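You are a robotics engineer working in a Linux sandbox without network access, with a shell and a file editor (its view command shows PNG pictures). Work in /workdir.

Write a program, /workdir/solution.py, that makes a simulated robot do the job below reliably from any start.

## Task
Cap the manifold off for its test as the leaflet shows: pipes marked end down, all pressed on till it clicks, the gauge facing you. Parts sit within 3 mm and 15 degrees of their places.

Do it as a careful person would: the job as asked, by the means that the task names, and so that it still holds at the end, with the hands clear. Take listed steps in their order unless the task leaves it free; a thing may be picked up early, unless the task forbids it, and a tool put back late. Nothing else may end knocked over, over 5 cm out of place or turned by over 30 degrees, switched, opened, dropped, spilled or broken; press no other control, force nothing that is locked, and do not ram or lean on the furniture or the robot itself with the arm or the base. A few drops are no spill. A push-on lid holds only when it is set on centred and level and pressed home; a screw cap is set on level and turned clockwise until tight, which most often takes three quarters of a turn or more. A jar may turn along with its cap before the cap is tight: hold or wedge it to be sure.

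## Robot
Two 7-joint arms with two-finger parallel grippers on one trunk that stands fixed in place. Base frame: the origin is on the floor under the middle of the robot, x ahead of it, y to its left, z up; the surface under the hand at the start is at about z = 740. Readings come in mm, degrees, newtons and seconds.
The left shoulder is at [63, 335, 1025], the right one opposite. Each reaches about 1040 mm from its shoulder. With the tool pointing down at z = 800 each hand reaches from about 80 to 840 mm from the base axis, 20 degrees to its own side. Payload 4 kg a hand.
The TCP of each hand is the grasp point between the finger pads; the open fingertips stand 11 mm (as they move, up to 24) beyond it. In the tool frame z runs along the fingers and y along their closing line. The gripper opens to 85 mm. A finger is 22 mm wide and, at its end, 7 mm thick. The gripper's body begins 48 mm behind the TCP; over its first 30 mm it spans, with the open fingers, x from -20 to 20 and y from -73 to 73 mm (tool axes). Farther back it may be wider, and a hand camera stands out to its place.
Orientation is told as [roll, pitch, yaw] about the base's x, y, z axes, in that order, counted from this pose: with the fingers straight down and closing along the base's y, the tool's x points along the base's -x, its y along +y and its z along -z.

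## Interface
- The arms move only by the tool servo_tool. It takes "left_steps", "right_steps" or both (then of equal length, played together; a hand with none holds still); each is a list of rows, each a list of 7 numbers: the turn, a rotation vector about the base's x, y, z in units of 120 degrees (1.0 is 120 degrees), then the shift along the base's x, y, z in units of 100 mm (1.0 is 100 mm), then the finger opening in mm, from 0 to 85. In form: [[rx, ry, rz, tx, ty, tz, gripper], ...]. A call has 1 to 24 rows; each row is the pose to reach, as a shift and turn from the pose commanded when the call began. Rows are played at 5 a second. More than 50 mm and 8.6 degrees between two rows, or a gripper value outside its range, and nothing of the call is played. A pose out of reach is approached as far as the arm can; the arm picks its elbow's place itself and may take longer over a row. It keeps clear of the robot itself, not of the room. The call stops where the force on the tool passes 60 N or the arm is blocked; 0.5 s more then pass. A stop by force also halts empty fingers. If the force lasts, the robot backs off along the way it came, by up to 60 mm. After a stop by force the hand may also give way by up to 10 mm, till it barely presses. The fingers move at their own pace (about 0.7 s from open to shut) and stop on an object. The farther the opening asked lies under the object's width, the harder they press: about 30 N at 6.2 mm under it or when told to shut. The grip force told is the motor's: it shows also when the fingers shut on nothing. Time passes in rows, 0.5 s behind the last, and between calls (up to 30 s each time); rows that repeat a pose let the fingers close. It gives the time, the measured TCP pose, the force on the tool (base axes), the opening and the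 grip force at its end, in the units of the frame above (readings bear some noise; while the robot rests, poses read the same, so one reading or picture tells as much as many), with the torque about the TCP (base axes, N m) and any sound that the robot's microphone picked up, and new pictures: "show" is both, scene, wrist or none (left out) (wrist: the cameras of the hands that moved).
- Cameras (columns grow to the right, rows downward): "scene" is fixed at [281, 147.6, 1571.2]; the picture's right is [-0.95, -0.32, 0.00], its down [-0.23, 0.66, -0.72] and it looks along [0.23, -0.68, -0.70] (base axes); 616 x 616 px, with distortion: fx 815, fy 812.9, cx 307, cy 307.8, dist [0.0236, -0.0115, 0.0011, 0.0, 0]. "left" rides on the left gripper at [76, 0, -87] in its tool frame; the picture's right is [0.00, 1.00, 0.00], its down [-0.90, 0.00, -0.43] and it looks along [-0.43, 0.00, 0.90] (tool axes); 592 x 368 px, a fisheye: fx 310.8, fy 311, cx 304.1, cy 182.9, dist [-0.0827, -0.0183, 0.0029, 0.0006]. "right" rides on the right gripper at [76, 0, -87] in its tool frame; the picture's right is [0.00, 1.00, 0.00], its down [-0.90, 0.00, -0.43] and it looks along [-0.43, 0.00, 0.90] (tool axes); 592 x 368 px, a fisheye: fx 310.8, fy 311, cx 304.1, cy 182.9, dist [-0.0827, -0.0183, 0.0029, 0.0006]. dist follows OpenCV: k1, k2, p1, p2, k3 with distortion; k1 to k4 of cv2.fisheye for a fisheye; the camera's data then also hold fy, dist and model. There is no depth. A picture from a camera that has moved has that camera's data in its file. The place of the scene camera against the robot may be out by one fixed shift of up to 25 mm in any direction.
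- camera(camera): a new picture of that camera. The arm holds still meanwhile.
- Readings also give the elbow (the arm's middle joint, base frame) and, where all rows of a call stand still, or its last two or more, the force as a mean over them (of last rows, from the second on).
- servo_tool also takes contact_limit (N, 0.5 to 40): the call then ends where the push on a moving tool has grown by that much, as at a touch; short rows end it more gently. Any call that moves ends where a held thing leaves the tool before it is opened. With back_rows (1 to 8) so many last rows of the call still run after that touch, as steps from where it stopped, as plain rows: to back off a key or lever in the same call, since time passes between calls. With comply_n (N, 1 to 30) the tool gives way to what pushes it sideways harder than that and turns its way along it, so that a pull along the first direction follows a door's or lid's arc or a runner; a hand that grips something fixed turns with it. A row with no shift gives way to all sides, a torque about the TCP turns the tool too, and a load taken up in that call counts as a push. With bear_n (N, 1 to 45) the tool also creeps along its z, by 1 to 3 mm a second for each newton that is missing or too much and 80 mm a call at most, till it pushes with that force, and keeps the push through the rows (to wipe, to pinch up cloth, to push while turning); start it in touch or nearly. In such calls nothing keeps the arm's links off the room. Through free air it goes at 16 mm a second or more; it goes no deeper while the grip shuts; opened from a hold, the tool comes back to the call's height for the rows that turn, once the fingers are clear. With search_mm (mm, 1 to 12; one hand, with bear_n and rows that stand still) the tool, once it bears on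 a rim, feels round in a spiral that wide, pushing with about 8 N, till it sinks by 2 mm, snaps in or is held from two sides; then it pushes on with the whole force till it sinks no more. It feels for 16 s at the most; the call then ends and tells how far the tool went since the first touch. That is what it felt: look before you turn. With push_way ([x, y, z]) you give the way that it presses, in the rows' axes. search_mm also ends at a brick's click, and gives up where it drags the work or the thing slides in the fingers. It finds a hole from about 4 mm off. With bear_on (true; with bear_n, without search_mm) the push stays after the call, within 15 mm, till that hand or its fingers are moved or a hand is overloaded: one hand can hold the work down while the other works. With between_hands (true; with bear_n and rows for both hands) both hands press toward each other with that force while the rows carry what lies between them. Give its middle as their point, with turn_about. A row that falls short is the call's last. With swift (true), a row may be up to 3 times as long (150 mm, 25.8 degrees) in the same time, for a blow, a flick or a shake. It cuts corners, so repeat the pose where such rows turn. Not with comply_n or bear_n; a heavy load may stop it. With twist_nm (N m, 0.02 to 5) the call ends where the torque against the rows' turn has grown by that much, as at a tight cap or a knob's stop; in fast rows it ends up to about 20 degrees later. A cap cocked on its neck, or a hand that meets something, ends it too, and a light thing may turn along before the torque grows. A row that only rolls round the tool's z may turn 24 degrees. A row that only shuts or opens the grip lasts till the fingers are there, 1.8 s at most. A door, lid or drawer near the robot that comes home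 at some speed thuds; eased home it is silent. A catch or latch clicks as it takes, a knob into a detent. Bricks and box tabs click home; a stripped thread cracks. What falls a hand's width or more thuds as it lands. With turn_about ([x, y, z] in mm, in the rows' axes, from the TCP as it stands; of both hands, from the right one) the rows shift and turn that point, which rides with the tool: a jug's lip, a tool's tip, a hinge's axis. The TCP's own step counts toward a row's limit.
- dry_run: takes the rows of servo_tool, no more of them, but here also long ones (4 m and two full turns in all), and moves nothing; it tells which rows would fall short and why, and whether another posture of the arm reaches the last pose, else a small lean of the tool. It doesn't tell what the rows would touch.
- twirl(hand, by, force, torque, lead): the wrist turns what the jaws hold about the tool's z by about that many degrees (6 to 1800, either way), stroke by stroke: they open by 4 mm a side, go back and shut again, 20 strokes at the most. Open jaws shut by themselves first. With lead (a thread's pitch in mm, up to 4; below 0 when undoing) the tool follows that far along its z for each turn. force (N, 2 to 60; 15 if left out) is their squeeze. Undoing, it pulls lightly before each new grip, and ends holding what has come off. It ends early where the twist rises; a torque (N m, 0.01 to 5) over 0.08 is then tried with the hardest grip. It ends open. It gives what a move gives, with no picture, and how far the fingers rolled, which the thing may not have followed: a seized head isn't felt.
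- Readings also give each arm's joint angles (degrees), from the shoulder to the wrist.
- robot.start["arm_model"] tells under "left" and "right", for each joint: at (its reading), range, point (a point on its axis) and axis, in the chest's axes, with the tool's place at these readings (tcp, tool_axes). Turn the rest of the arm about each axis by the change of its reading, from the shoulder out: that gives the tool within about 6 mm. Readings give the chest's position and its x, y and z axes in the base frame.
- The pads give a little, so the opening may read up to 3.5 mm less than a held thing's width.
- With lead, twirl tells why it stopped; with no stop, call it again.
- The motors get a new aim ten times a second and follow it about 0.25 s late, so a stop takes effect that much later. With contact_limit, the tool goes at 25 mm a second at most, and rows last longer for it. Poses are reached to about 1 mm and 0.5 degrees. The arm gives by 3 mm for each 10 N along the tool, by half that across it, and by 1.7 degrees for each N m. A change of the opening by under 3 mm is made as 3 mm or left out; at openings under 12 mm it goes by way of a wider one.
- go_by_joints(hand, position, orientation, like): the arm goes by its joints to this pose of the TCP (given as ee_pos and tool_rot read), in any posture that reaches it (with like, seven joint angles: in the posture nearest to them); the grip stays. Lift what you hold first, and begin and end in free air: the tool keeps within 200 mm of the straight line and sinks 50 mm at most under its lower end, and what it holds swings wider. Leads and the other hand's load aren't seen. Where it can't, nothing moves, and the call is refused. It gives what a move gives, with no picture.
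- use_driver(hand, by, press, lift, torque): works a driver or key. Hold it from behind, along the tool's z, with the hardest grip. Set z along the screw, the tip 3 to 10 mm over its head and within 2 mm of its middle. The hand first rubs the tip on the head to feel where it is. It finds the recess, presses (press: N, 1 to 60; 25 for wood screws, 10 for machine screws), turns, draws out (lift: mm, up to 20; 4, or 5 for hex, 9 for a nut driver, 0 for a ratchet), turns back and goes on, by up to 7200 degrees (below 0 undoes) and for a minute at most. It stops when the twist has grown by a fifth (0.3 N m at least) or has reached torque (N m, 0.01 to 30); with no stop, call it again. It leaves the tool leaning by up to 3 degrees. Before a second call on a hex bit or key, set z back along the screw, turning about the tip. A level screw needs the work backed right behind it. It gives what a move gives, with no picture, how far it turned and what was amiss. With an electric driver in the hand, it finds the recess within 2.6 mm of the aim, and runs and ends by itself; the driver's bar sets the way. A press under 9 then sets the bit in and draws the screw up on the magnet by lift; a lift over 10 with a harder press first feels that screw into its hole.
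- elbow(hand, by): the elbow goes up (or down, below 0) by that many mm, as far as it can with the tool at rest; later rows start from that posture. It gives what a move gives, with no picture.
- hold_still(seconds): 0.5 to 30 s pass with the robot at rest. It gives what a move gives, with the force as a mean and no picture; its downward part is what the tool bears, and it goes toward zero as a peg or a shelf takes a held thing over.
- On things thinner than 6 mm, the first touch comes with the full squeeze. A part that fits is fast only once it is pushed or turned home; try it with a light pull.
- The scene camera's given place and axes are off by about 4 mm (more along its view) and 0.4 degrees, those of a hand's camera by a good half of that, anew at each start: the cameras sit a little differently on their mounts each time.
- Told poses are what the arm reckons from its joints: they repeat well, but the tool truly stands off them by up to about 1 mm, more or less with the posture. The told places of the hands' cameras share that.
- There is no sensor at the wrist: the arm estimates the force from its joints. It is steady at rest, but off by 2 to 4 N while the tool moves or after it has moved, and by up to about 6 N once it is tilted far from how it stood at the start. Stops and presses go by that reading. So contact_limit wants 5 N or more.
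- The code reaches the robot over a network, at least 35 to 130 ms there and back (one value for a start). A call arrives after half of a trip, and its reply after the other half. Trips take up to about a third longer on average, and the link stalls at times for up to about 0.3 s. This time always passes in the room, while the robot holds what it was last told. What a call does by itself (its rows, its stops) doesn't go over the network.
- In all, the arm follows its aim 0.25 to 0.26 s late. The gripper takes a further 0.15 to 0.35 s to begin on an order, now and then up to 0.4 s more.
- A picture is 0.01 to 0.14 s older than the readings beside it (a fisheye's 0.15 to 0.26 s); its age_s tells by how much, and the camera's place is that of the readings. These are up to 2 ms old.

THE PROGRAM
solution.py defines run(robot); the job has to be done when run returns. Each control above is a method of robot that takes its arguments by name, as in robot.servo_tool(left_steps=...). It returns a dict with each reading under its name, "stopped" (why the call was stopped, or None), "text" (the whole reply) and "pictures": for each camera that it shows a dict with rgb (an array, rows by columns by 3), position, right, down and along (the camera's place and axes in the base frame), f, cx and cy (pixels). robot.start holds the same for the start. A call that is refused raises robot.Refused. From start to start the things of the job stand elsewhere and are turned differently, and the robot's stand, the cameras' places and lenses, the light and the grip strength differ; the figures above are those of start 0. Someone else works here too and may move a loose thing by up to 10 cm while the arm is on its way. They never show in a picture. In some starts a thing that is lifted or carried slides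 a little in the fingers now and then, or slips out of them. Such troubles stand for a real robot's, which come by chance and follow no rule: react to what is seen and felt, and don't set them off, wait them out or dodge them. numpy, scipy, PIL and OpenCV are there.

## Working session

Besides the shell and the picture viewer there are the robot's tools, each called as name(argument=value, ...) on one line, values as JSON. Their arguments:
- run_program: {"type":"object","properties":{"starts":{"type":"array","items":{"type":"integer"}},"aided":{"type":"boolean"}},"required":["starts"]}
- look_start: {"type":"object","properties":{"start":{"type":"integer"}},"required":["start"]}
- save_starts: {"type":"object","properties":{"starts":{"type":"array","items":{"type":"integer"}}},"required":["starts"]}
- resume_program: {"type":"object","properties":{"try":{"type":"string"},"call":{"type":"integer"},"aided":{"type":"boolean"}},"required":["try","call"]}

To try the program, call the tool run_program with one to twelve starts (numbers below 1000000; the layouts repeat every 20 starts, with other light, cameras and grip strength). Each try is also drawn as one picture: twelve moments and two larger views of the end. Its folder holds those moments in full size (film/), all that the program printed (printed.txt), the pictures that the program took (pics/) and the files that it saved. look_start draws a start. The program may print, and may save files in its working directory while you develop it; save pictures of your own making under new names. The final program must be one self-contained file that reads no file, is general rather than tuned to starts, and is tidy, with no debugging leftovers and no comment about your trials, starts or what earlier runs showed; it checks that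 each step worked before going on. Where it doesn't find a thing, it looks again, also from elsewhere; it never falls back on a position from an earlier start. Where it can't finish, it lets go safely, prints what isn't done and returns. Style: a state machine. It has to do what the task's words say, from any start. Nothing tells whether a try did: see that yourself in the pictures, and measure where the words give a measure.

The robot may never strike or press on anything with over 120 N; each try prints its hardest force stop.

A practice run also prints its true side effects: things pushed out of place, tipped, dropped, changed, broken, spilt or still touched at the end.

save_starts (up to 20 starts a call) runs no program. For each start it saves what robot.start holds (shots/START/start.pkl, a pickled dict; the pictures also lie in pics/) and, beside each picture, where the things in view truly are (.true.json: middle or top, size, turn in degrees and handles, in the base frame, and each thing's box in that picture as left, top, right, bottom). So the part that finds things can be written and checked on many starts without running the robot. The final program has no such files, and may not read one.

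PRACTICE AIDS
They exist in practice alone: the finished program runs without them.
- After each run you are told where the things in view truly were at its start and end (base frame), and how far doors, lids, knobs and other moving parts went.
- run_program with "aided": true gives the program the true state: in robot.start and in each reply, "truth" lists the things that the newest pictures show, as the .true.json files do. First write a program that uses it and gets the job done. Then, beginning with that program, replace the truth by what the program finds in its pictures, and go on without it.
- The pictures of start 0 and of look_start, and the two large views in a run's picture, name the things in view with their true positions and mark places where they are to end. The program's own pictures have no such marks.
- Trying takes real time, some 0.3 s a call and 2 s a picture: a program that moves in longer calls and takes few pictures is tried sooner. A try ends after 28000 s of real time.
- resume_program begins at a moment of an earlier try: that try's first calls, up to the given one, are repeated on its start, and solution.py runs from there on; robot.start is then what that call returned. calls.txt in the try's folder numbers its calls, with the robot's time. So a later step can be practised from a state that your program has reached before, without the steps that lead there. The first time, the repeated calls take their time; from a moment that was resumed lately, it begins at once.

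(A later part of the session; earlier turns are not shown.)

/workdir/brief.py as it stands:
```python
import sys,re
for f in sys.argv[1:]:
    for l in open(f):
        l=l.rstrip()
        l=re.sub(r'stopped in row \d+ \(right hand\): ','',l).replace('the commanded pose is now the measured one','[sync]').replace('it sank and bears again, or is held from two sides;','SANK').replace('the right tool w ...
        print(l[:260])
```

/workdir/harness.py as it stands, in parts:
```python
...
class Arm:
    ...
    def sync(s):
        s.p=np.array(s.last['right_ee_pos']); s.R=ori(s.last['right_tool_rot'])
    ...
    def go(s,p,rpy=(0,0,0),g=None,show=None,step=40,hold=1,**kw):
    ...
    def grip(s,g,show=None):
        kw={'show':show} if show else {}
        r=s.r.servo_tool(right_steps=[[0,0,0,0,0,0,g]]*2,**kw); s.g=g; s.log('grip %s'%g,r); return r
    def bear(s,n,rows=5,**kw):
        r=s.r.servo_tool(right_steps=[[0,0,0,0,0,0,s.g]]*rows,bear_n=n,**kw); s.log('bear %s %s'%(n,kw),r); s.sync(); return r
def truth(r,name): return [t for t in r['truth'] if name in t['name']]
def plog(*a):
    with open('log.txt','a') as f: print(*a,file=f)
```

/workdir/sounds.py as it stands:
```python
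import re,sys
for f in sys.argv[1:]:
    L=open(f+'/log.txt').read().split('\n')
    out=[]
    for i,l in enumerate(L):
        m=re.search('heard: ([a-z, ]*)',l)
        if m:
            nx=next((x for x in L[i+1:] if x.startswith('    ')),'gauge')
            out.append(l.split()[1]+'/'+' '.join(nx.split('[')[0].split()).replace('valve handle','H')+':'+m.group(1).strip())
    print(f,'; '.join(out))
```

run_program(starts=[9,11], aided=true)

```text
start 9: the program ran to its end; ended at 544 s after 377 calls; force stops 0; side effects: none; picture: runs/007_start9/film.png
truly, at the start (base frame, mm): white pipe liner middle [507.0, -334.0, 757.0], turned 90.0 degrees; white pipe liner middle [559.0, -334.0, 757.0], turned 90.0 degrees; white pipe liner middle [611.0, -334.0, 757.0], turned 90.0 degrees; white pipe liner middle [663.0, -334.0, 757.0], turned 90.0 degrees; red valve handle middle [464.0, -713.0, 750.0], turned -129.0 degrees; red pipe tail middle [559.0, -286.0, 789.0], turned 90.0 degrees; push-fit stop end middle [514.0, -394.0, 754.0], turned 108.0 degrees; yellow valve handle middle [505.0, -617.0, 750.0], turned -111.0 degrees; yellow pipe tail middle [663.0, -286.0, 789.0], turned 90.0 degrees; push-fit stop end middle [468.0, -424.0, 754.0], turned 90.0 degrees; green valve handle middle [424.0, -649.0, 750.0], turned -118.0 degrees; green pipe tail middle [507.0, -286.0, 789.0], turned 90.0 degrees; push-fit stop end middle [472.0, -496.0, 754.0], turned 83.0 degrees; blue valve handle middle [498.0, -661.0, 750.0], turned -84.0 degrees; blue pipe tail middle [611.0, -286.0, 789.0], turned 90.0 degrees; push-fit stop end middle [477.0, -549.0, 754.0], turned 116.0 degrees
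truly, at the end (base frame, mm): white pipe liner middle [634.0, -653.0, 871.0], turned 89.0 degrees; white pipe liner middle [633.0, -598.0, 871.0], turned 89.0 degrees; white pipe liner middle [633.0, -542.0, 871.0], turned 90.0 degrees; white pipe liner middle [633.0, -488.0, 871.0], turned 91.0 degrees; red valve handle middle [583.0, -488.0, 812.0], turned -90.0 degrees; red pipe tail middle [633.0, -488.0, 839.0], turned 91.0 degrees; push-fit stop end middle [634.0, -653.0, 874.0], turned 109.0 degrees; yellow valve handle middle [583.0, -543.0, 812.0], turned -90.0 degrees; yellow pipe tail middle [633.0, -543.0, 839.0], turned 90.0 degrees; push-fit stop end middle [633.0, -598.0, 874.0], turned 90.0 degrees; green valve handle middle [583.0, -598.0, 812.0], turned -90.0 degrees; green pipe tail middle [633.0, -598.0, 839.0], turned 90.0 degrees; push-fit stop end middle [633.0, -542.0, 874.0], turned 85.0 degrees; blue valve handle middle [431.0, -686.0, 750.0], turned -105.0 degrees; blue pipe tail middle [633.0, -653.0, 839.0], turned 90.0 degrees; push-fit stop end middle [633.0, -487.0, 874.0], turned 116.0 degrees

start 11: the program ran to its end; ended at 581 s after 396 calls; force stops 0; side effects: none; picture: runs/007_start11/film.png
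truly, at the start (base frame, mm): white pipe liner middle [507.0, -334.0, 757.0], turned 90.0 degrees; white pipe liner middle [559.0, -334.0, 757.0], turned 90.0 degrees; white pipe liner middle [611.0, -334.0, 757.0], turned 90.0 degrees; white pipe liner middle [663.0, -334.0, 757.0], turned 90.0 degrees; red valve handle middle [361.0, -596.0, 750.0], turned -131.0 degrees; red pipe tail middle [559.0, -286.0, 789.0], turned 90.0 degrees; push-fit stop end middle [442.0, -398.0, 754.0], turned 69.0 degrees; yellow valve handle middle [513.0, -562.0, 750.0], turned -99.0 degrees; yellow pipe tail middle [663.0, -286.0, 789.0], turned 90.0 degrees; push-fit stop end middle [436.0, -552.0, 754.0], turned 100.0 degrees; green valve handle middle [501.0, -754.0, 750.0], turned -113.0 degrees; green pipe tail middle [507.0, -286.0, 789.0], turned 90.0 degrees; push-fit stop end middle [515.0, -437.0, 754.0], turned 83.0 degrees; blue valve handle middle [463.0, -684.0, 750.0], turned -100.0 degrees; blue pipe tail middle [611.0, -286.0, 789.0], turned 90.0 degrees; push-fit stop end middle [461.0, -502.0, 754.0], turned 108.0 degrees
truly, at the end (base frame, mm): white pipe liner middle [634.0, -652.0, 871.0], turned 85.0 degrees; white pipe liner middle [633.0, -598.0, 871.0], turned 87.0 degrees; red valve handle middle [583.0, -488.0, 812.0], turned -90.0 degrees; red pipe tail middle [633.0, -488.0, 839.0], turned 90.0 degrees; push-fit stop end middle [634.0, -653.0, 874.0], turned 70.0 degrees; yellow valve handle middle [583.0, -543.0, 812.0], turned -89.0 degrees; yellow pipe tail middle [633.0, -543.0, 839.0], turned 90.0 degrees; push-fit stop end middle [634.0, -598.0, 874.0], turned 104.0 degrees; green valve handle middle [583.0, -598.0, 812.0], turned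 -90.0 degrees; green pipe tail middle [633.0, -598.0, 839.0], turned 91.0 degrees; push-fit stop end middle [633.0, -542.0, 874.0], turned 84.0 degrees; blue valve handle middle [583.0, -653.0, 812.0], turned -90.0 degrees; blue pipe tail middle [634.0, -652.0, 839.0], turned 90.0 degrees; push-fit stop end middle [633.0, -488.0, 874.0], turned 108.0 degrees; pressure gauge middle [583.0, -432.0, 838.0], turned -90.0 degrees; manifold leaflet middle [834.0, -611.0, 873.0], turned -102.0 degrees
```

```bash
cd /workdir; for d in $(ls -d runs/* | tail -2); do echo $d; grep '!!!!' $d/log.txt | cut -c1-200; python3 sounds.py $d; done; python3 brief.py runs/007_start9/log.txt | grep -E '^[0-9]+ bear' | sed -E "s/^[0-9]+ //; s/\{\}//; s/\] \[[-0-9., ]*\] F/] F/; s/ w .* t [0-9.]+//" | head -32 | paste - - 
```

```text
runs/007_start11
!!!! rim blue valve handle
!!!! rim green valve handle
!!!! rim blue pipe
!!!! rim yellow pipe
!!!! rim red pipe
!!!! rim stop end
!!!! rim gauge
runs/007_start11 bear/pressed32 blue H:snap; bear/pressed26 green H:snap; bear/pressed26 yellow H:snap; bear/pressed32 red H:snap; bear/pressed20 blue pipe:snap; bear/pressed20 green pipe:snap; bear/pressed20 yellow pipe:snap; bear/pressed20 red pipe:snap; go/in liner:pop; grip/open liner:snap; go/in liner:pop; grip/open liner:snap; go/in liner:pop; grip/open liner:snap; go/in stop end:pop; grip/open stop end:snap; go/grip stop end:snap; go/in stop end:pop; grip/open stop end:snap; go/grip stop end:snap; go/grip stop end:snap; go/in stop end:pop; bear/search stop end:snap; go/gauge:snap; bear/gauge:snap
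runs/007_start9
!!!! lost blue valve handle after 4.1 moved [85.  8. 76.] at [ 583. -653.  843.]
!!!!     [431.0, -686.0, 750.0] -105.0 0
!!!! rim red pipe
runs/007_start9 bear/pressed26 green H:snap; bear/pressed26 yellow H:snap; bear/pressed26 red H:snap; bear/pressed20 blue pipe:snap; bear/pressed20 green pipe:snap; bear/pressed20 yellow pipe:snap; bear/pressed20 red pipe:snap; go/grip stop end:snap; go/grip stop end:snap; go/grip stop end:snap; go/gauge:snap; bear/gauge:snap
bear 8  -> [583.3, -598.6, 846.3] F [0.25, -1.51, 5.32]	bear 14  -> [583.9, -598.4, 846.2] F [-3.77, -0.31, 11.87]
bear 20  -> [584.1, -598.7, 846.1] F [-4.13, 1.31, 14.56]	bear 26  -> [583.5, -598.7, 845.2] F [-2.57, 2.22, 18.15]  heard: snap
bear 8  -> [583.8, -542.6, 846.3] F [-2.11, 0.53, 5.56]	bear 14  -> [583.0, -543.4, 846.3] F [-3.87, -0.42, 10.66]
bear 20  -> [583.9, -543.5, 846.1] F [-3.72, 0.93, 14.67]	bear 26  -> [583.5, -543.6, 845.1] F [-6.38, 0.22, 18.01]  heard: snap
bear 8  -> [584.3, -488.4, 846.2] F [-2.25, -2.01, 5.39]	bear 14  -> [584.3, -487.7, 846.2] F [-2.33, 1.99, 10.67]
bear 20  -> [584.1, -488.5, 846.0] F [-3.12, 0.37, 15.01]	bear 26  -> [583.2, -488.1, 845.1] F [-4.8, 1.05, 18.48]  heard: snap
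bear 8  -> [633.9, -653.4, 906.4] F [-0.56, -1.44, 5.44]	bear 14  -> [633.8, -653.6, 905.8] F [-2.05, -0.82, 10.09]
bear 20  -> [634.0, -654.0, 905.1] F [-2.53, 0.4, 13.76]  heard: snap	bear 8  -> [633.5, -598.2, 906.4] F [-0.75, -1.94, 6.36]
bear 14  -> [634.2, -598.5, 906.1] F [-0.43, 0.14, 10.05]	bear 20  -> [633.5, -598.7, 904.8] F [-3.01, -0.26, 14.49]  heard: snap
bear 8  -> [633.7, -542.7, 906.2] F [-0.1, -0.24, 5.54]	bear 14  -> [633.7, -543.1, 905.8] F [-1.23, -0.02, 10.47]
bear 20  -> [633.2, -543.6, 904.9] F [-1.79, -0.57, 14.95]  heard: snap	bear 9 {'search_mm': 4} -> [633.2, -490.0, 865.4] F [-1.37, 0.37, 9.07]  went [-0.3, -1.3, -0.3]
bear 8  -> [634.1, -488.4, 906.2] F [0.43, 0.04, 4.88]	bear 14  -> [634.0, -487.9, 905.9] F [-0.65, -0.78, 11.12]
bear 20  -> [633.7, -487.8, 905.0] F [-2.18, -0.92, 14.76]  heard: snap	bear 8  -> [633.2, -653.3, 906.6] F [-1.57, 0.02, 5.78]
bear 14  -> [633.1, -653.7, 906.4] F [-1.74, -1.95, 10.72]	bear 20  -> [632.6, -653.9, 906.3] F [-4.46, 1.44, 14.98]
bear 26  -> [633.3, -652.9, 906.2] F [-5.17, 1.84, 17.32]	bear 32  -> [633.5, -653.7, 906.3] F [-3.65, 1.04, 20.89]
bear 38  -> [633.2, -653.5, 906.0] F [-5.01, 2.26, 22.23]	bear 8  -> [633.1, -599.0, 906.7] F [-1.69, -1.05, 5.43]
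```

```bash
cd /workdir; for s in 9 11; do python3 brief.py runs/007_start$s/log.txt | awk '/grip stop end/{f=1} f' | grep -E '^[0-9]+ bear|heard|open ' | sed -E "s/^[0-9]+ //; s/\{\}//; s/\] \[[-0-9., ]*\] F/] F/; s/ w .* t [0-9.]+//; s/ F \[[-0-9., ]*\]//; s/-> \[[-0-9.]*, [-0-9.]*,//; s/open stop end.*\[/open[/; s/go \[[^]]*\]/go/" | cut -c1-60 | tr '\n' ';' ; echo; echo; done;  python3 brief.py runs/007_start11/log.txt | grep -B3 -A2 'rim' | sed -E "s/^[0-9]+ //; s/ w .* t [0-9.]+//; s/the force on.*//" | grep -v '^--' | grep -v hover| cut -c1-140 | head -24
```

```text
     open[633.0, -653.0, 874.0];bear 8   913.0];bear 14   912.7];go  928.7]  heard: snap;     open[633.0, -598.0, 874.0];bear 8   912.9];go  933.6]  heard: snap;     open[633.0, -542.0, 874.0];bear 8   912.9];go  933.7]  heard: snap;     open[633.0, -487.0, 874.0];bear 8   912.7];bear 14   912.8];go  929.8]  heard: snap;bear 8   905.4];bear 14   905.1];bear 20   905.0];bear 26   904.1]  heard: snap;

go  890.6]  heard: pop;grip 42  890.6]  heard: snap;     open[634.0, -653.0, 874.0];bear 8   912.7];go  932.2]  heard: snap;go  891.1]  heard: pop;grip 42  891.1]  heard: snap;     open[634.0, -598.0, 874.0];bear 8   912.2];go  932.8]  heard: snap;     open[633.0, -542.0, 874.0];bear 8   912.5];go  933.8]  heard: snap;go  909.1] the force on the tool changed by as much as was a;bear 9 {'search_mm': 4}  889.8] SANK [sync] went [-0.6, 0.6,;     open[633.0, -488.0, 874.0];bear 8   912.3];go  934.0]  heard: snap;bear 9 {'search_mm': 4}  863.1] SANK [sync] went [-1.2, 0.4,;bear 8   905.1];bear 14   904.9];bear 20   903.8]  heard: snap;

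go [ 583. -653.  832.] -> [583.1, -652.9, 837.5] [0.1, -0.2, 0.0] F [-0.3, -0.7, 0.9] 
     in blue valve handle [  0.9  -1.1 -16.5] -90.0 1 [584.0, -654.0, 821.0]
!!!! rim blue valve handle
bear 9 {'search_mm': 4} -> [582.2, -652.1, 830.4] [0.6, -0.4, -0.1] F [-0.78, 0.26, 7.22] SANK [sync] went [-1.2, 0.6, -7.4] | SANK [sync]
     search blue valve handle [  0.8  -0.9 -17.4] -90.0 1 [583.0, -653.0, 813.0]
go [ 583. -598.  832.] -> [582.9, -598.5, 838.7] [0.1, 0.0, 0.2] F [0.8, -0.6, -0.3] 
     in green valve handle [  0.1  -0.5 -17.7] -90.0 1 [583.0, -599.0, 821.0]
!!!! rim green valve handle
bear 9 {'search_mm': 4} -> [582.4, -596.9, 830.7] [0.5, -0.2, 0.2] F [-0.08, 0.55, 6.32] SANK [sync] went [-0.6, 1.0, -7.8] | SANK [sync]
     search green valve handle [  0.6  -1.1 -17.7] -90.0 1 [583.0, -598.0, 813.0]
go [ 633. -653.  868.] -> [633.5, -652.6, 886.1] [0.3, -0.2, -0.2] F [0.7, -1.7, 0.8] 
     in blue pipe [ -0.5  -1.4 -26.1] 90.0 1 [633.0, -654.0, 860.0]
!!!! rim blue pipe
bear 9 {'search_mm': 4} -> [632.5, -649.2, 865.0] [-2.1, -0.8, -0.5] F [0.94, -0.57, 7.71]  went [-0.6, 3.4, -0.4]
     search blue pipe [  0.5  -1.8 -25. ] 90.0 3 [633.0, -651.0, 840.0]
go [ 633. -543.  868.] -> [633.6, -543.4, 888.0] [0.2, -0.2, -0.1] F [1.2, -0.9, 0.4] 
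     in yellow pipe [ -0.6  -1.6 -26. ] 90.0 1 [633.0, -545.0, 862.0]
!!!! rim yellow pipe
bear 9 {'search_mm': 4} -> [634.6, -542.6, 866.3] [0.6, 0.5, -0.2] F [0.63, 0.07, 3.72] SANK [sync] went [0.8, 0.2, -20.8] | SANK [sync]
     search yellow pipe [ -1.6  -0.4 -26.3] 90.0 1 [633.0, -543.0, 840.0]
go [ 633. -488.  868.] -> [633.9, -488.2, 887.6] [0.0, 0.0, 0.0] F [2.4, 0.2, 0.4] 
     in red pipe [ -0.9  -0.8 -25.6] 90.0 0 [633.0, -489.0, 862.0]
!!!! rim red pipe
bear 9 {'search_mm': 4} -> [633.3, -487.4, 865.9] [0.2, 0.0, 0.0] F [0.87, 0.01, 5.05] SANK [sync] went [-0.3, 0.7, -21.6] | SANK [sync]
```

```bash
cd /workdir
grep -n -B3 -A3 'open stop end' runs/007_start9/log.txt | head -8 | cut -c1-100
cat harness.py > solution.py; cat >> solution.py <<'EOF'
def run(robot):
    a=Arm(robot)
    for y in (-653,-598):
        a.go([a.p[0],a.p[1],940]); a.sync(); a.go([633,y,935],g=0); a.go([633,y,920])
        for n in (8,14,20,26,32,40,45,8):
            a.go([633,y,916]); 
            r=a.bear(n,rows=8); plog([t['centre'] for t in truth(r,'stop end') if abs(t['centre'][1]-y)<5])
            a.go(a.p+[0,0,30]); a.sync()
EOF
grep -n 'grip stop end' -B1 runs/007_start9/log.txt | cut -c1-60
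```

```text
420-294 go [ 633.  -653.   891.5] -> [633.0, -653.1, 890.7] [0.2, 0.1, 0.0] F [-0.7, -1.2, 2.5] w 26
421-     in stop end [  1.    0.1 -14.7] 108.0 0 [634.0, -653.0, 876.0] 
422-295 grip 42 -> [633.0, -653.1, 890.8] [0.2, 0.1, 0.0] F [-0.45, -1.04, 2.92] w 42.3 0.0 t 425.2 
423:     open stop end [  0.    0.1 -16.8] 109.0 0 [633.0, -653.0, 874.0] 
424-296 go [ 633. -653.  921.] -> [633.5, -653.9, 920.7] [0.2, 0.1, 0.0] F [-0.9, -0.6, 3.5] w 42.3 
425-297 grip 0 -> [633.0, -653.5, 920.5] [0.2, 0.1, 0.0] F [-0.76, -0.29, 1.85] w 0.0 28.9 t 427.6  
426-298 go [ 633. -653.  916.] -> [633.1, -653.6, 915.0] [0.2, 0.1, 0.0] F [-2.0, 0.0, 2.3] w 0.0 29
--
412-290 grip 0 -> [514.0, -394.4, 768.9] [0.2, 0.1, 0.0] F [
413:     grip stop end [  0.    0.4 -13.9] 108.0 0 [514.0, -
--
438-308 grip 0 -> [468.8, -424.2, 770.4] [0.1, 0.2, 0.0] F [
439:     grip stop end [ -0.8   0.2 -15.4] 90.0 0 [468.0, -4
--
460-323 grip 0 -> [472.1, -495.7, 769.9] [0.1, 0.1, 0.0] F [
461:     grip stop end [ -0.1   0.7 -14.9] 84.0 0 [472.0, -4
--
482-338 grip 0 -> [476.9, -548.5, 769.9] [-0.1, -0.2, 0.0] F
483:     grip stop end [  0.1   0.5 -14.9] 116.0 0 [477.0, -
```

resume_program(try="007_start9", call=313, aided=true)

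```text
start 9: the program ran to its end; ended at 524 s after 54 calls; force stops 0; side effects: none; picture: runs/008_start9/film.png
truly, at the start (base frame, mm): white pipe liner middle [507.0, -334.0, 757.0], turned 90.0 degrees; white pipe liner middle [559.0, -334.0, 757.0], turned 90.0 degrees; white pipe liner middle [611.0, -334.0, 757.0], turned 90.0 degrees; white pipe liner middle [663.0, -334.0, 757.0], turned 90.0 degrees; red valve handle middle [464.0, -713.0, 750.0], turned -129.0 degrees; red pipe tail middle [559.0, -286.0, 789.0], turned 90.0 degrees; push-fit stop end middle [514.0, -394.0, 754.0], turned 108.0 degrees; yellow valve handle middle [505.0, -617.0, 750.0], turned -111.0 degrees; yellow pipe tail middle [663.0, -286.0, 789.0], turned 90.0 degrees; push-fit stop end middle [468.0, -424.0, 754.0], turned 90.0 degrees; green valve handle middle [424.0, -649.0, 750.0], turned -118.0 degrees; green pipe tail middle [507.0, -286.0, 789.0], turned 90.0 degrees; push-fit stop end middle [472.0, -496.0, 754.0], turned 83.0 degrees; blue valve handle middle [498.0, -661.0, 750.0], turned -84.0 degrees; blue pipe tail middle [611.0, -286.0, 789.0], turned 90.0 degrees; push-fit stop end middle [477.0, -549.0, 754.0], turned 116.0 degrees
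truly, at the end (base frame, mm): white pipe liner middle [634.0, -653.0, 871.0], turned 90.0 degrees; white pipe liner middle [633.0, -598.0, 871.0], turned 89.0 degrees; white pipe liner middle [633.0, -542.0, 871.0], turned 90.0 degrees; white pipe liner middle [633.0, -487.0, 871.0], turned 91.0 degrees; red valve handle middle [583.0, -488.0, 812.0], turned -90.0 degrees; red pipe tail middle [633.0, -488.0, 839.0], turned 91.0 degrees; push-fit stop end middle [634.0, -653.0, 874.0], turned 109.0 degrees; yellow valve handle middle [583.0, -543.0, 812.0], turned -90.0 degrees; yellow pipe tail middle [633.0, -543.0, 839.0], turned 90.0 degrees; push-fit stop end middle [633.0, -598.0, 873.0], turned 89.0 degrees; green valve handle middle [583.0, -598.0, 812.0], turned -90.0 degrees; green pipe tail middle [633.0, -598.0, 839.0], turned 90.0 degrees; push-fit stop end middle [472.0, -496.0, 754.0], turned 83.0 degrees; blue valve handle middle [431.0, -686.0, 750.0], turned -105.0 degrees; blue pipe tail middle [633.0, -653.0, 839.0], turned 90.0 degrees; push-fit stop end middle [477.0, -549.0, 754.0], turned 116.0 degrees
```

```bash
cd /workdir; d=$(ls -d runs/* | tail -1); echo $d; python3 brief.py $d/log.txt | grep -E 'bear|heard|^\[' | sed -E "s/^[0-9]+ //; s/\{\}//; s/\] \[[-0-9., ]*\] F/] F/; s/ w .* t [0-9.]+//" | tr '\n' ' ' | sed 's/bear/\nbear/g'
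```

```text
runs/008_start9

bear 8  -> [632.8, -652.8, 912.8] F [-0.83, 0.36, 6.42] [[634.0, -653.0, 874.0]] 
bear 14  -> [633.3, -653.3, 913.2] F [-1.93, 0.67, 11.73] [[634.0, -653.0, 874.0]] 
bear 20  -> [632.0, -653.3, 912.9] F [-4.06, 0.35, 16.26] [[634.0, -653.0, 874.0]] 
bear 26  -> [633.2, -653.4, 912.9] F [-5.57, 2.54, 19.72] [[634.0, -653.0, 874.0]] 
bear 32  -> [633.1, -653.1, 912.9] F [-5.31, 1.99, 22.78] [[634.0, -653.0, 874.0]] 
bear 40  -> [633.4, -653.8, 912.8] F [-6.59, 1.71, 26.16] [[634.0, -653.0, 874.0]] 
bear 45  -> [633.1, -653.3, 912.7] F [-5.87, 2.87, 28.0] [[634.0, -653.0, 874.0]] 
bear 8  -> [633.0, -653.1, 912.8] F [-0.57, -1.16, 7.07] [[634.0, -653.0, 874.0]] 
bear 8  -> [633.3, -598.7, 912.8] F [-1.13, 0.86, 5.96] [[633.0, -598.0, 874.0]] 
bear 14  -> [633.2, -598.3, 912.6] F [-3.38, -1.97, 11.28] [[634.0, -598.0, 874.0]] 
bear 20  -> [633.0, -598.9, 912.6] F [-3.64, 0.81, 16.12] [[634.0, -598.0, 874.0]] 
bear 26  -> [633.4, -598.7, 911.7] F [-4.44, 1.05, 18.89]  heard: snap [[633.0, -598.0, 873.0]] 
bear 32  -> [632.9, -598.4, 911.8] F [-5.76, 1.29, 23.48] [[633.0, -598.0, 873.0]] 
bear 40  -> [633.0, -598.6, 911.8] F [-7.04, 3.18, 26.24] [[634.0, -598.0, 873.0]] 
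bear 45  -> [633.0, -598.8, 911.5] F [-8.3, 2.31, 28.08] [[634.0, -598.0, 873.0]] 
bear 8  -> [633.0, -597.4, 911.7] F [-0.79, -2.12, 6.91] [[633.0, -598.0, 873.0]] 
```

```bash
cd /workdir; python3 brief.py runs/007_start9/log.txt | sed -n '424,437p;448,456p' | sed -E "s/\{\}//; s/\] \[[-0-9., ]*\] F/] F/" | cut -c1-130; grep -n -E '^(34[0-9]|35[0-3]) ' runs/007_start9/log.txt | cut -c1-50 | tr '\n' ';'
cat harness.py > solution.py; cat >> solution.py <<'EOF'
def run(robot):
    a=Arm(robot)
    for y in (-653,-598,-543,-488):
        a.go([a.p[0],a.p[1],950]); a.sync(); a.go([633,y,945],g=0); a.go([633,y,917])
        if y>-600:
            for n in (30,40):
                a.go([633,y,917]); 
                r=a.bear(n,rows=8); plog([t['centre'] for t in truth(r,'stop end') if abs(t['centre'][1]-y)<5])
                a.go(a.p+[0,0,30]); a.sync()
        a.go([633,y,925],g=42); a.go([633,y,892]); a.grip(0)
        for dz in (2,4,6):
            r=a.go([633,y,892+dz],hold=3); plog([t['centre'] for t in truth(r,'stop end') if abs(t['centre'][1]-y)<5])
        a.go([633,y,892]); a.grip(42)
EOF
```

```text
296 go [ 633. -653.  921.] -> [633.5, -653.9, 920.7] F [-0.9, -0.6, 3.5] w 42.3 0.0 t 426.1
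297 grip 0 -> [633.0, -653.5, 920.5] F [-0.76, -0.29, 1.85] w 0.0 28.9 t 427.6
298 go [ 633. -653.  916.] -> [633.1, -653.6, 915.0] F [-2.0, 0.0, 2.3] w 0.0 29.0 t 428.6
299 bear 8  -> [633.1, -654.2, 913.0] F [-3.01, 0.53, 5.59] w 0.0 25.7 t 430.3
     pressed8 stop end [  0.9   1.2 -39. ] 109.0 0 [634.0, -653.0, 874.0]
300 go [ 633.1 -654.2  938. ] -> [632.9, -653.2, 933.4] F [-1.9, -0.9, 2.8] w 0.0 29.0 t 431.3
301 go [ 633. -653.  916.] -> [633.3, -652.7, 915.1] F [0.0, -1.1, 3.4] w 0.0 28.9 t 432.2
302 bear 14  -> [633.5, -653.4, 912.7] F [-0.55, -0.63, 10.33] w 0.0 25.5 t 434.0
     pressed14 stop end [  0.5   0.4 -38.7] 109.0 0 [634.0, -653.0, 874.0]
303 go [ 633.5 -653.4  937.7] -> [632.5, -653.3, 928.7] F [0.6, 0.2, 2.7] w 0.0 28.4 t 434.9  heard: snap
304 go [ 633. -653.  935.] -> [633.5, -653.6, 935.2] F [-0.5, -0.2, 2.8] w 0.0 28.8 t 435.9
305 go [ 468. -424.  935.] -> [467.7, -424.3, 935.5] F [-0.4, -1.4, 2.5] w 42.3 0.1 t 438.2
306 go [ 468. -424.  810.] -> [468.3, -424.0, 810.0] F [0.2, -0.3, 2.7] w 42.3 0.1 t 439.8
307 go [ 468. -424.  770.] -> [468.8, -424.3, 770.3] F [0.9, 0.4, 2.3] w 42.3 0.1 t 441.2
313 grip 42 -> [633.7, -598.3, 892.2] F [-0.78, -0.55, 2.08] w 41.7 0.0 t 451.7
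     open stop end [ -0.7   0.3 -18.2] 90.0 0 [633.0, -598.0, 874.0]
314 go [ 633. -598.  921.] -> [633.8, -598.0, 921.5] F [-2.4, 0.5, 3.1] w 41.7 0.0 t 452.7
315 grip 0 -> [633.9, -597.9, 921.7] F [-2.37, 0.27, 3.05] w 0.0 27.5 t 454.2
316 go [ 633. -598.  916.] -> [633.5, -597.3, 916.9] F [-1.2, 1.2, 0.8] w 0.0 27.3 t 455.1
317 bear 8  -> [633.6, -597.8, 912.9] F [-2.56, 0.43, 5.86] w 0.0 25.7 t 456.9
     pressed8 stop end [ -0.6  -0.2 -38.9] 90.0 0 [633.0, -598.0, 874.0]
318 go [ 633.6 -597.8  937.9] -> [633.4, -598.0, 933.6] F [-2.0, 0.4, 2.1] w 0.0 27.3 t 457.8  heard: snap
319 go [ 633. -598.  935.] -> [633.3, -597.9, 934.7] F [-1.5, -0.2, 1.7] w 0.0 27.2 t 458.8
486:340 go [ 633. -488.  935.] -> [633.6, -487.3, ;488:341 go [ 633. -488.  919.] -> [633.4, -487.9, ;490:342 go [ 633.  -488.   891.5] -> [633.0, -487.;492:343 grip 42 -> [633.0, -487.5, 891.2] [-0.1, -;494:344 go [ 633. -488.  921.] -> [632.8, -487.8, ;495:345 grip 0 -> [633.0, -487.9, 921.0] [-0.1, -0;496:346 go [ 633. -488.  916.] -> [633.1, -487.7, ;497:347 bear 8 {} -> [633.1, -487.6, 912.7] [-0.2,;499:348 go [ 633.1 -487.6  937.7] -> [633.0, -487.;500:349 go [ 633. -488.  916.] -> [632.5, -488.3, ;501:350 bear 14 {} -> [633.6, -488.8, 912.8] [-0.2;503:351 go [ 633.6 -488.8  937.8] -> [632.9, -487.;504:352 go [ 633. -488.  935.] -> [633.3, -488.7, ;505:353 go [ 585. -765.  960.] -> [584.8, -765.4, ;
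```

resume_program(try="007_start9", call=352, aided=true)

```text
start 9: the program ran to its end; ended at 588 s after 62 calls; force stops 0; side effects: none; picture: runs/009_start9/film.png
truly, at the start (base frame, mm): white pipe liner middle [507.0, -334.0, 757.0], turned 90.0 degrees; white pipe liner middle [559.0, -334.0, 757.0], turned 90.0 degrees; white pipe liner middle [611.0, -334.0, 757.0], turned 90.0 degrees; white pipe liner middle [663.0, -334.0, 757.0], turned 90.0 degrees; red valve handle middle [464.0, -713.0, 750.0], turned -129.0 degrees; red pipe tail middle [559.0, -286.0, 789.0], turned 90.0 degrees; push-fit stop end middle [514.0, -394.0, 754.0], turned 108.0 degrees; yellow valve handle middle [505.0, -617.0, 750.0], turned -111.0 degrees; yellow pipe tail middle [663.0, -286.0, 789.0], turned 90.0 degrees; push-fit stop end middle [468.0, -424.0, 754.0], turned 90.0 degrees; green valve handle middle [424.0, -649.0, 750.0], turned -118.0 degrees; green pipe tail middle [507.0, -286.0, 789.0], turned 90.0 degrees; push-fit stop end middle [472.0, -496.0, 754.0], turned 83.0 degrees; blue valve handle middle [498.0, -661.0, 750.0], turned -84.0 degrees; blue pipe tail middle [611.0, -286.0, 789.0], turned 90.0 degrees; push-fit stop end middle [477.0, -549.0, 754.0], turned 116.0 degrees
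truly, at the end (base frame, mm): white pipe liner middle [633.0, -542.0, 873.0], turned 92.0 degrees; white pipe liner middle [634.0, -488.0, 873.0], turned 91.0 degrees; red valve handle middle [583.0, -488.0, 812.0], turned -90.0 degrees; red pipe tail middle [633.0, -488.0, 840.0], turned 91.0 degrees; push-fit stop end middle [633.0, -653.0, 875.0], turned 110.0 degrees; yellow valve handle middle [583.0, -543.0, 812.0], turned -90.0 degrees; yellow pipe tail middle [633.0, -543.0, 840.0], turned 92.0 degrees; push-fit stop end middle [633.0, -598.0, 874.0], turned 90.0 degrees; green valve handle middle [583.0, -598.0, 812.0], turned -90.0 degrees; green pipe tail middle [633.0, -598.0, 839.0], turned 90.0 degrees; push-fit stop end middle [633.0, -542.0, 875.0], turned 87.0 degrees; blue valve handle middle [431.0, -686.0, 750.0], turned -105.0 degrees; blue pipe tail middle [633.0, -653.0, 840.0], turned 91.0 degrees; push-fit stop end middle [634.0, -488.0, 875.0], turned 117.0 degrees; pressure gauge middle [585.0, -765.0, 788.0], turned -90.0 degrees; manifold leaflet middle [807.0, -497.0, 873.0], turned -97.0 degrees
```

```bash
cd /workdir; d=$(ls -d runs/* | tail -1); echo $d; python3 brief.py $d/log.txt | grep -E -B1 'heard|^\[' | grep -v '^--' | sed -E "s/^[0-9]+ //; s/\{\}//; s/\] \[[-0-9., ]*\] F/] F/; s/ w .* t [0-9.]+//" | tr '\n' ' ' | sed 's/bear/\nbear/g; s/go \[/\ngo [/g'
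```

```text
runs/009_start9
grip 0 -> [632.2, -653.0, 892.3] F [-0.54, -0.02, 3.11] 
go [ 633. -653.  894.] -> [633.0, -652.5, 894.2] F [-1.36, -0.92, 0.19]  heard: pop [[634.0, -652.0, 876.0]] 
go [ 633. -653.  896.] -> [632.5, -653.0, 896.0] F [-0.91, -1.23, 0.02] [[634.0, -653.0, 878.0]] 
go [ 633. -653.  898.] -> [632.5, -652.8, 897.9] F [0.7, -0.6, -0.69] [[634.0, -653.0, 880.0]] 
bear 30  -> [633.0, -598.7, 912.8] F [-4.73, 0.73, 22.06] [[634.0, -598.0, 874.0]] 
bear 40  -> [633.9, -598.4, 912.5] F [-6.31, 0.98, 26.07] [[634.0, -598.0, 874.0]] 
go [ 633. -598.  894.] -> [633.0, -598.0, 892.3] F [1.1, -0.12, -1.83] [[633.0, -597.0, 874.0]] 
go [ 633. -598.  896.] -> [633.0, -598.0, 892.4] F [1.11, 0.02, -7.18] [[633.0, -598.0, 874.0]] 
go [ 633. -598.  898.] -> [633.0, -598.1, 892.4] F [1.18, 0.27, -11.24] [[633.0, -598.0, 874.0]] 
bear 30  -> [633.4, -543.0, 912.7] F [-4.14, 1.79, 22.23] [[633.0, -543.0, 874.0]] 
bear 40  -> [633.7, -543.1, 912.6] F [-5.56, 1.18, 27.09] [[633.0, -543.0, 874.0]] 
go [ 633. -543.  894.] -> [633.0, -542.9, 891.6] F [0.01, -0.81, -2.42] [[633.0, -542.0, 874.0]] 
go [ 633. -543.  896.] -> [633.0, -542.9, 891.6] F [0.01, -0.7, -7.93] [[633.0, -542.0, 874.0]] 
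go [ 633. -543.  898.] -> [633.9, -543.0, 897.9] F [0.86, 0.35, 1.92]  heard: pop [[634.0, -543.0, 881.0]] 
bear 30  -> [633.6, -488.4, 912.7] F [-5.73, 0.52, 22.73] [[634.0, -488.0, 874.0]] 
bear 40  -> [633.8, -488.2, 912.7] F [-5.62, 2.05, 28.61] [[634.0, -488.0, 874.0]] 
go [ 633. -488.  894.] -> [632.5, -487.9, 891.7] F [-0.89, 0.63, -2.82] [[633.0, -487.0, 874.0]] 
go [ 633. -488.  896.] -> [632.6, -487.9, 891.7] F [-0.75, 0.69, -8.29] [[633.0, -487.0, 874.0]] 
go [ 633. -488.  898.] -> [632.6, -488.0, 891.7] F [-0.71, 0.96, -12.92] [[633.0, -488.0, 874.0]] 
go [ 633. -488.  892.] -> [632.9, -488.1, 892.7] F [-0.1, 0.0, 5.6]  heard: pop 
```

```bash
cd /workdir
python3 - <<'EOF'
import re,glob,numpy as np
for f in sorted(glob.glob('runs/00[4-7]*/')):
    try: L=open(f+'log.txt').read().split('\n')
    except: L=open(f+'printed.txt').read().split('\n')
    g=None
    for l in L:
        m=re.match(r'\s+(grip|lift|carry|hover) ([a-z ]+) \[([^\]]*)\] (\S+) (\S+)',l)
        if not m: continue
        v=np.array(m.group(3).split(),float); tilt=float(m.group(5))
        if m.group(1)=='grip': g=v; done=False
        elif not done and (np.abs(v-g).max()>1.6 or tilt>2) and np.abs(v-g).max()<25: print(f,m.group(1),m.group(2),(v-g).round(1),m.group(4),tilt); done=True
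EOF
```

```text
runs/004_start0/ carry yellow pipe [ 0.8 -0.9 -1. ] 93.0 4.0
runs/004_start0/ carry liner [-0.1  0.5 -1.7] 90.0 1.0
runs/005_start0/ carry yellow pipe [ 0.6 -0.1 -0.8] 90.0 4.0
runs/005_start0/ carry blue pipe [-4.8  0.5 -0.3] 89.0 17.0
runs/005_start0/ carry liner [-0.2 -0.2 -2.4] 90.0 0.0
runs/005_start1/ carry yellow pipe [ 1.2  0.3 -1. ] 90.0 4.0
runs/005_start1/ carry blue pipe [-2.9  0.4 -0.2] 90.0 21.0
runs/005_start2/ carry yellow valve handle [ 0.1 -0.3  2.6] -90.0 1.0
runs/005_start2/ carry yellow pipe [ 1.4 -0.6 -0.7] 89.0 5.0
runs/005_start2/ carry blue pipe [-3.4 -0.3 -0.4] 89.0 11.0
runs/005_start3/ carry yellow pipe [ 1.4  1.1 -1.2] 90.0 3.0
runs/005_start3/ carry blue pipe [-4.9  0.1 -1.9] 90.0 18.0
runs/006_start0/ carry blue pipe [-0.1  0.2  3.3] 90.0 0.0
runs/006_start0/ carry yellow pipe [-0.5  0.3  1.6] 90.0 0.0
runs/006_start2/ lift stop end [  0.5  -0.4 -10.2] 123.0 0.0
runs/007_start11/ lift liner [-0.2 -0.9 -0.8] 90.0 6.0
```

```bash
cd /workdir
cat harness.py > solution.py; cat >> solution.py <<'EOF'
def run(robot):
    a=Arm(robot)
    r=robot.servo_tool(left_steps=[[0,0,0,0,.4*k,0,85] for k in range(1,11)])
    plog(r['left_ee_pos'],r['stopped'])
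    for rows in ([[0,0,-120/120,0,0,0,85]],[[0,0,270/120,0,0,0,85]],[[0,0,0,6,0,0,85]],[[0,0,0,0,0,-1,85],[0,45/120,0,0,0,-2,85]]):
        try:
            r=robot.dry_run(right_steps=rows); plog({k:v for k,v in r.items() if k not in('truth','pictures')})
        except robot.Refused as e: plog('refused',e)
    for g in (85,30):
        for yaw in (0,90):
            a.go([450,-450,900],[0,0,yaw],g=g,show='both',hold=4)
    a.go([450,-450,900],[0,0,0],g=0,show='both',hold=4)
    a.go([450,-450,900],[0,0,0],g=50,show='both',hold=4)
    # lay parts down
    def lay(src,yaw,zg,op,dst,zd,zc=900):
        x,y=src
        a.go([x,y,zc],[0,0,yaw],g=op); a.go([x,y,zg+40],[0,0,yaw]); a.go([x,y,zg],[0,0,yaw]); a.grip(0)
        a.go([x,y,zc],[0,0,yaw],show='wrist'); a.go([*dst,zc],[0,0,0]); 
    T=robot.start
    a.go([540,-765,900],g=70,show='wrist'); a.go([560,-765,860],[0,-25,0],show='wrist'); a.go([585,-740,870],[0,0,70],show='wrist')
    lay((585,-765),0,797,70,(350,-800),0)
    a.go([350,-800,900],show='both')
    a.go([350,-800,788],step=10,contact_limit=8); a.grip(70); a.go([350,-800,900],show='wrist')
    plog(truth(a.last,'gauge'))
    a.go([540,-765,860],show='wrist')
    h=truth(T,'red valve')[0]; x,y,_=h['centre']; yaw=h['yaw']+90
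    a.go([x,y,860],[0,0,yaw]); a.go([x,y,790],[0,0,yaw+90],g=85,show='wrist'); a.go([x,y+30,800],[0,-25,yaw+90],show='wrist'); a.go([x,y,860],[0,0,yaw],g=30)
    a.go([x,y,800],[0,0,yaw]); a.go([x,y,767],[0,0,yaw]); a.grip(0); a.go([x,y,900],[0,0,yaw]); a.go([350,-650,900],[0,-60,0]); a.go([350,-650,800],[0,-60,0]); a.grip(60); a.go([350,-650,830],show='wrist')
    h=truth(T,'stop end')[0]; x,y,_=h['centre']
    a.go([x,y,860],g=42); a.go([x,y,800]);a.go([x,y,767]); a.grip(0); a.go([x,y,900],show='wrist'); a.go([330,-480,900],[0,-60,0]); a.go([330,-480,790],[0,-60,0]); a.grip(60); a.go([330,-480,850],show='wrist')
    h=min(truth(a.last,'stop end'),key=lambda t:-abs(t['tilt'])); plog(h); x,y,_=h['centre']
    a.go([x-40,y,820],g=85,show='wrist'); a.go([x,y,830],[0,0,90]);a.go([x+40,y,820],[0,0,180],show='wrist')
EOF
```

```text
(no output)
```

run_program(starts=[11], aided=true)

```text
start 11: the program ran to its end; ended at 108 s after 49 calls; force stops 0; side effects: none; picture: runs/010_start11/film.png
truly, at the start (base frame, mm): white pipe liner middle [507.0, -334.0, 757.0], turned 90.0 degrees; white pipe liner middle [559.0, -334.0, 757.0], turned 90.0 degrees; white pipe liner middle [611.0, -334.0, 757.0], turned 90.0 degrees; white pipe liner middle [663.0, -334.0, 757.0], turned 90.0 degrees; red valve handle middle [361.0, -596.0, 750.0], turned -131.0 degrees; red pipe tail middle [559.0, -286.0, 789.0], turned 90.0 degrees; push-fit stop end middle [442.0, -398.0, 754.0], turned 69.0 degrees; yellow valve handle middle [513.0, -562.0, 750.0], turned -99.0 degrees; yellow pipe tail middle [663.0, -286.0, 789.0], turned 90.0 degrees; push-fit stop end middle [436.0, -552.0, 754.0], turned 100.0 degrees; green valve handle middle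 [501.0, -754.0, 750.0], turned -113.0 degrees; green pipe tail middle [507.0, -286.0, 789.0], turned 90.0 degrees; push-fit stop end middle [515.0, -437.0, 754.0], turned 83.0 degrees; blue valve handle middle [463.0, -684.0, 750.0], turned -100.0 degrees; blue pipe tail middle [611.0, -286.0, 789.0], turned 90.0 degrees; push-fit stop end middle [461.0, -502.0, 754.0], turned 108.0 degrees
truly, at the end (base frame, mm): white pipe liner middle [507.0, -334.0, 757.0], turned 90.0 degrees; white pipe liner middle [559.0, -334.0, 757.0], turned 90.0 degrees; white pipe liner middle [611.0, -334.0, 757.0], turned 90.0 degrees; white pipe liner middle [663.0, -334.0, 757.0], turned 90.0 degrees; red valve handle middle [386.0, -651.0, 750.0], turned -91.0 degrees; red pipe tail middle [559.0, -286.0, 789.0], turned 90.0 degrees; push-fit stop end middle [346.0, -431.0, 753.0], turned 108.0 degrees; yellow valve handle middle [513.0, -562.0, 750.0], turned -99.0 degrees; yellow pipe tail middle [663.0, -286.0, 789.0], turned 90.0 degrees; push-fit stop end middle [436.0, -552.0, 754.0], turned 100.0 degrees; green valve handle middle [501.0, -754.0, 750.0], turned -113.0 degrees; green pipe tail middle [507.0, -286.0, 789.0], turned 90.0 degrees; push-fit stop end middle [515.0, -437.0, 754.0], turned 83.0 degrees; blue valve handle middle [463.0, -684.0, 750.0], turned -100.0 degrees; blue pipe tail middle [611.0, -286.0, 789.0], turned 90.0 degrees; push-fit stop end middle [461.0, -502.0, 754.0], turned 108.0 degrees
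```

```bash
cd /workdir; d=$(ls -d runs/* | tail -1); echo $d; head -5 $d/log.txt | cut -c1-900; grep -v -E '^[0-9]+ (go|grip)' $d/log.txt | tail -2 | cut -c1-250; grep -E 'stopped|heard' $d/log.txt | tail -n +5| cut -c1-200;  ls $d/pics | grep png | tr '\n' ' '
```

```text
runs/010_start11
[374.8, 365.7, 1084.8] None
{'stopped': None, 'text': 'right hand would fall short: row 1 (row 1: joint 6, 7 at its end (1 is at the shoulder); short by 1.0 mm and 25.0 degrees; another posture of the arm reaches the last pose)', 'right hand would fall short': 'row 1 (row 1: joint 6, 7 at its end (1 is at the shoulder); short by 1.0 mm and 25.0 degrees; another posture of the arm reaches the last pose)'}
{'stopped': None, 'text': 'every row is in reach', 'every row is in reach': ''}
{'stopped': None, 'text': 'right hand would fall short: row 1 (row 1: joint 6 at its end (1 is at the shoulder); short by 270.0 mm and 0.0 degrees; no clear posture reaches the last pose from here)', 'right hand would fall short': 'row 1 (row 1: joint 6 at its end (1 is at the shoulder); short by 270.0 mm and 0.0 degrees; no clear posture reaches the last pose from here)'}
{'stopped': None, 'text': 'every row is in reach', 'every row is in reach': ''}
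[]
{'name': 'push-fit stop end', 'centre': [346.0, -431.0, 753.0], 'size': [26.0, 26.0, 29.0], 'yaw': 108.0, 'tilt': 90, 'foot_top_z': [738.0, 769.0]}
17 go [ 350. -800.  788.] -> [349.3, -800.6, 791.5] [-0.1, -0.1, 0.0] F [0.8, -2.2, 1.8] w 48.4 32.2 t 50.4 stopped in row 13 (right hand): the force on the tool changed by as much as was asked; the c
40 grip 60 -> [386.8, -441.8, 876.8] [0.2, -30.3, 0.0] F [1.0, -2.01, -0.06] w 60.1 0.0 t 96.8  heard: thud
000_left.png 000_right.png 000_scene.png 006_right.png 006_scene.png 007_right.png 007_scene.png 008_right.png 008_scene.png 009_right.png 009_scene.png 010_right.png 010_scene.png 011_right.png 011_scene.png 012_right.png 013_right.png 014_right.png 021_right.png 023_right.png 023_scene.png 027_right.png 028_right.png 031_right.png 033_right.png 044_right.png 051_right.png 056_right.png 057_right.png 060_right.png 
```

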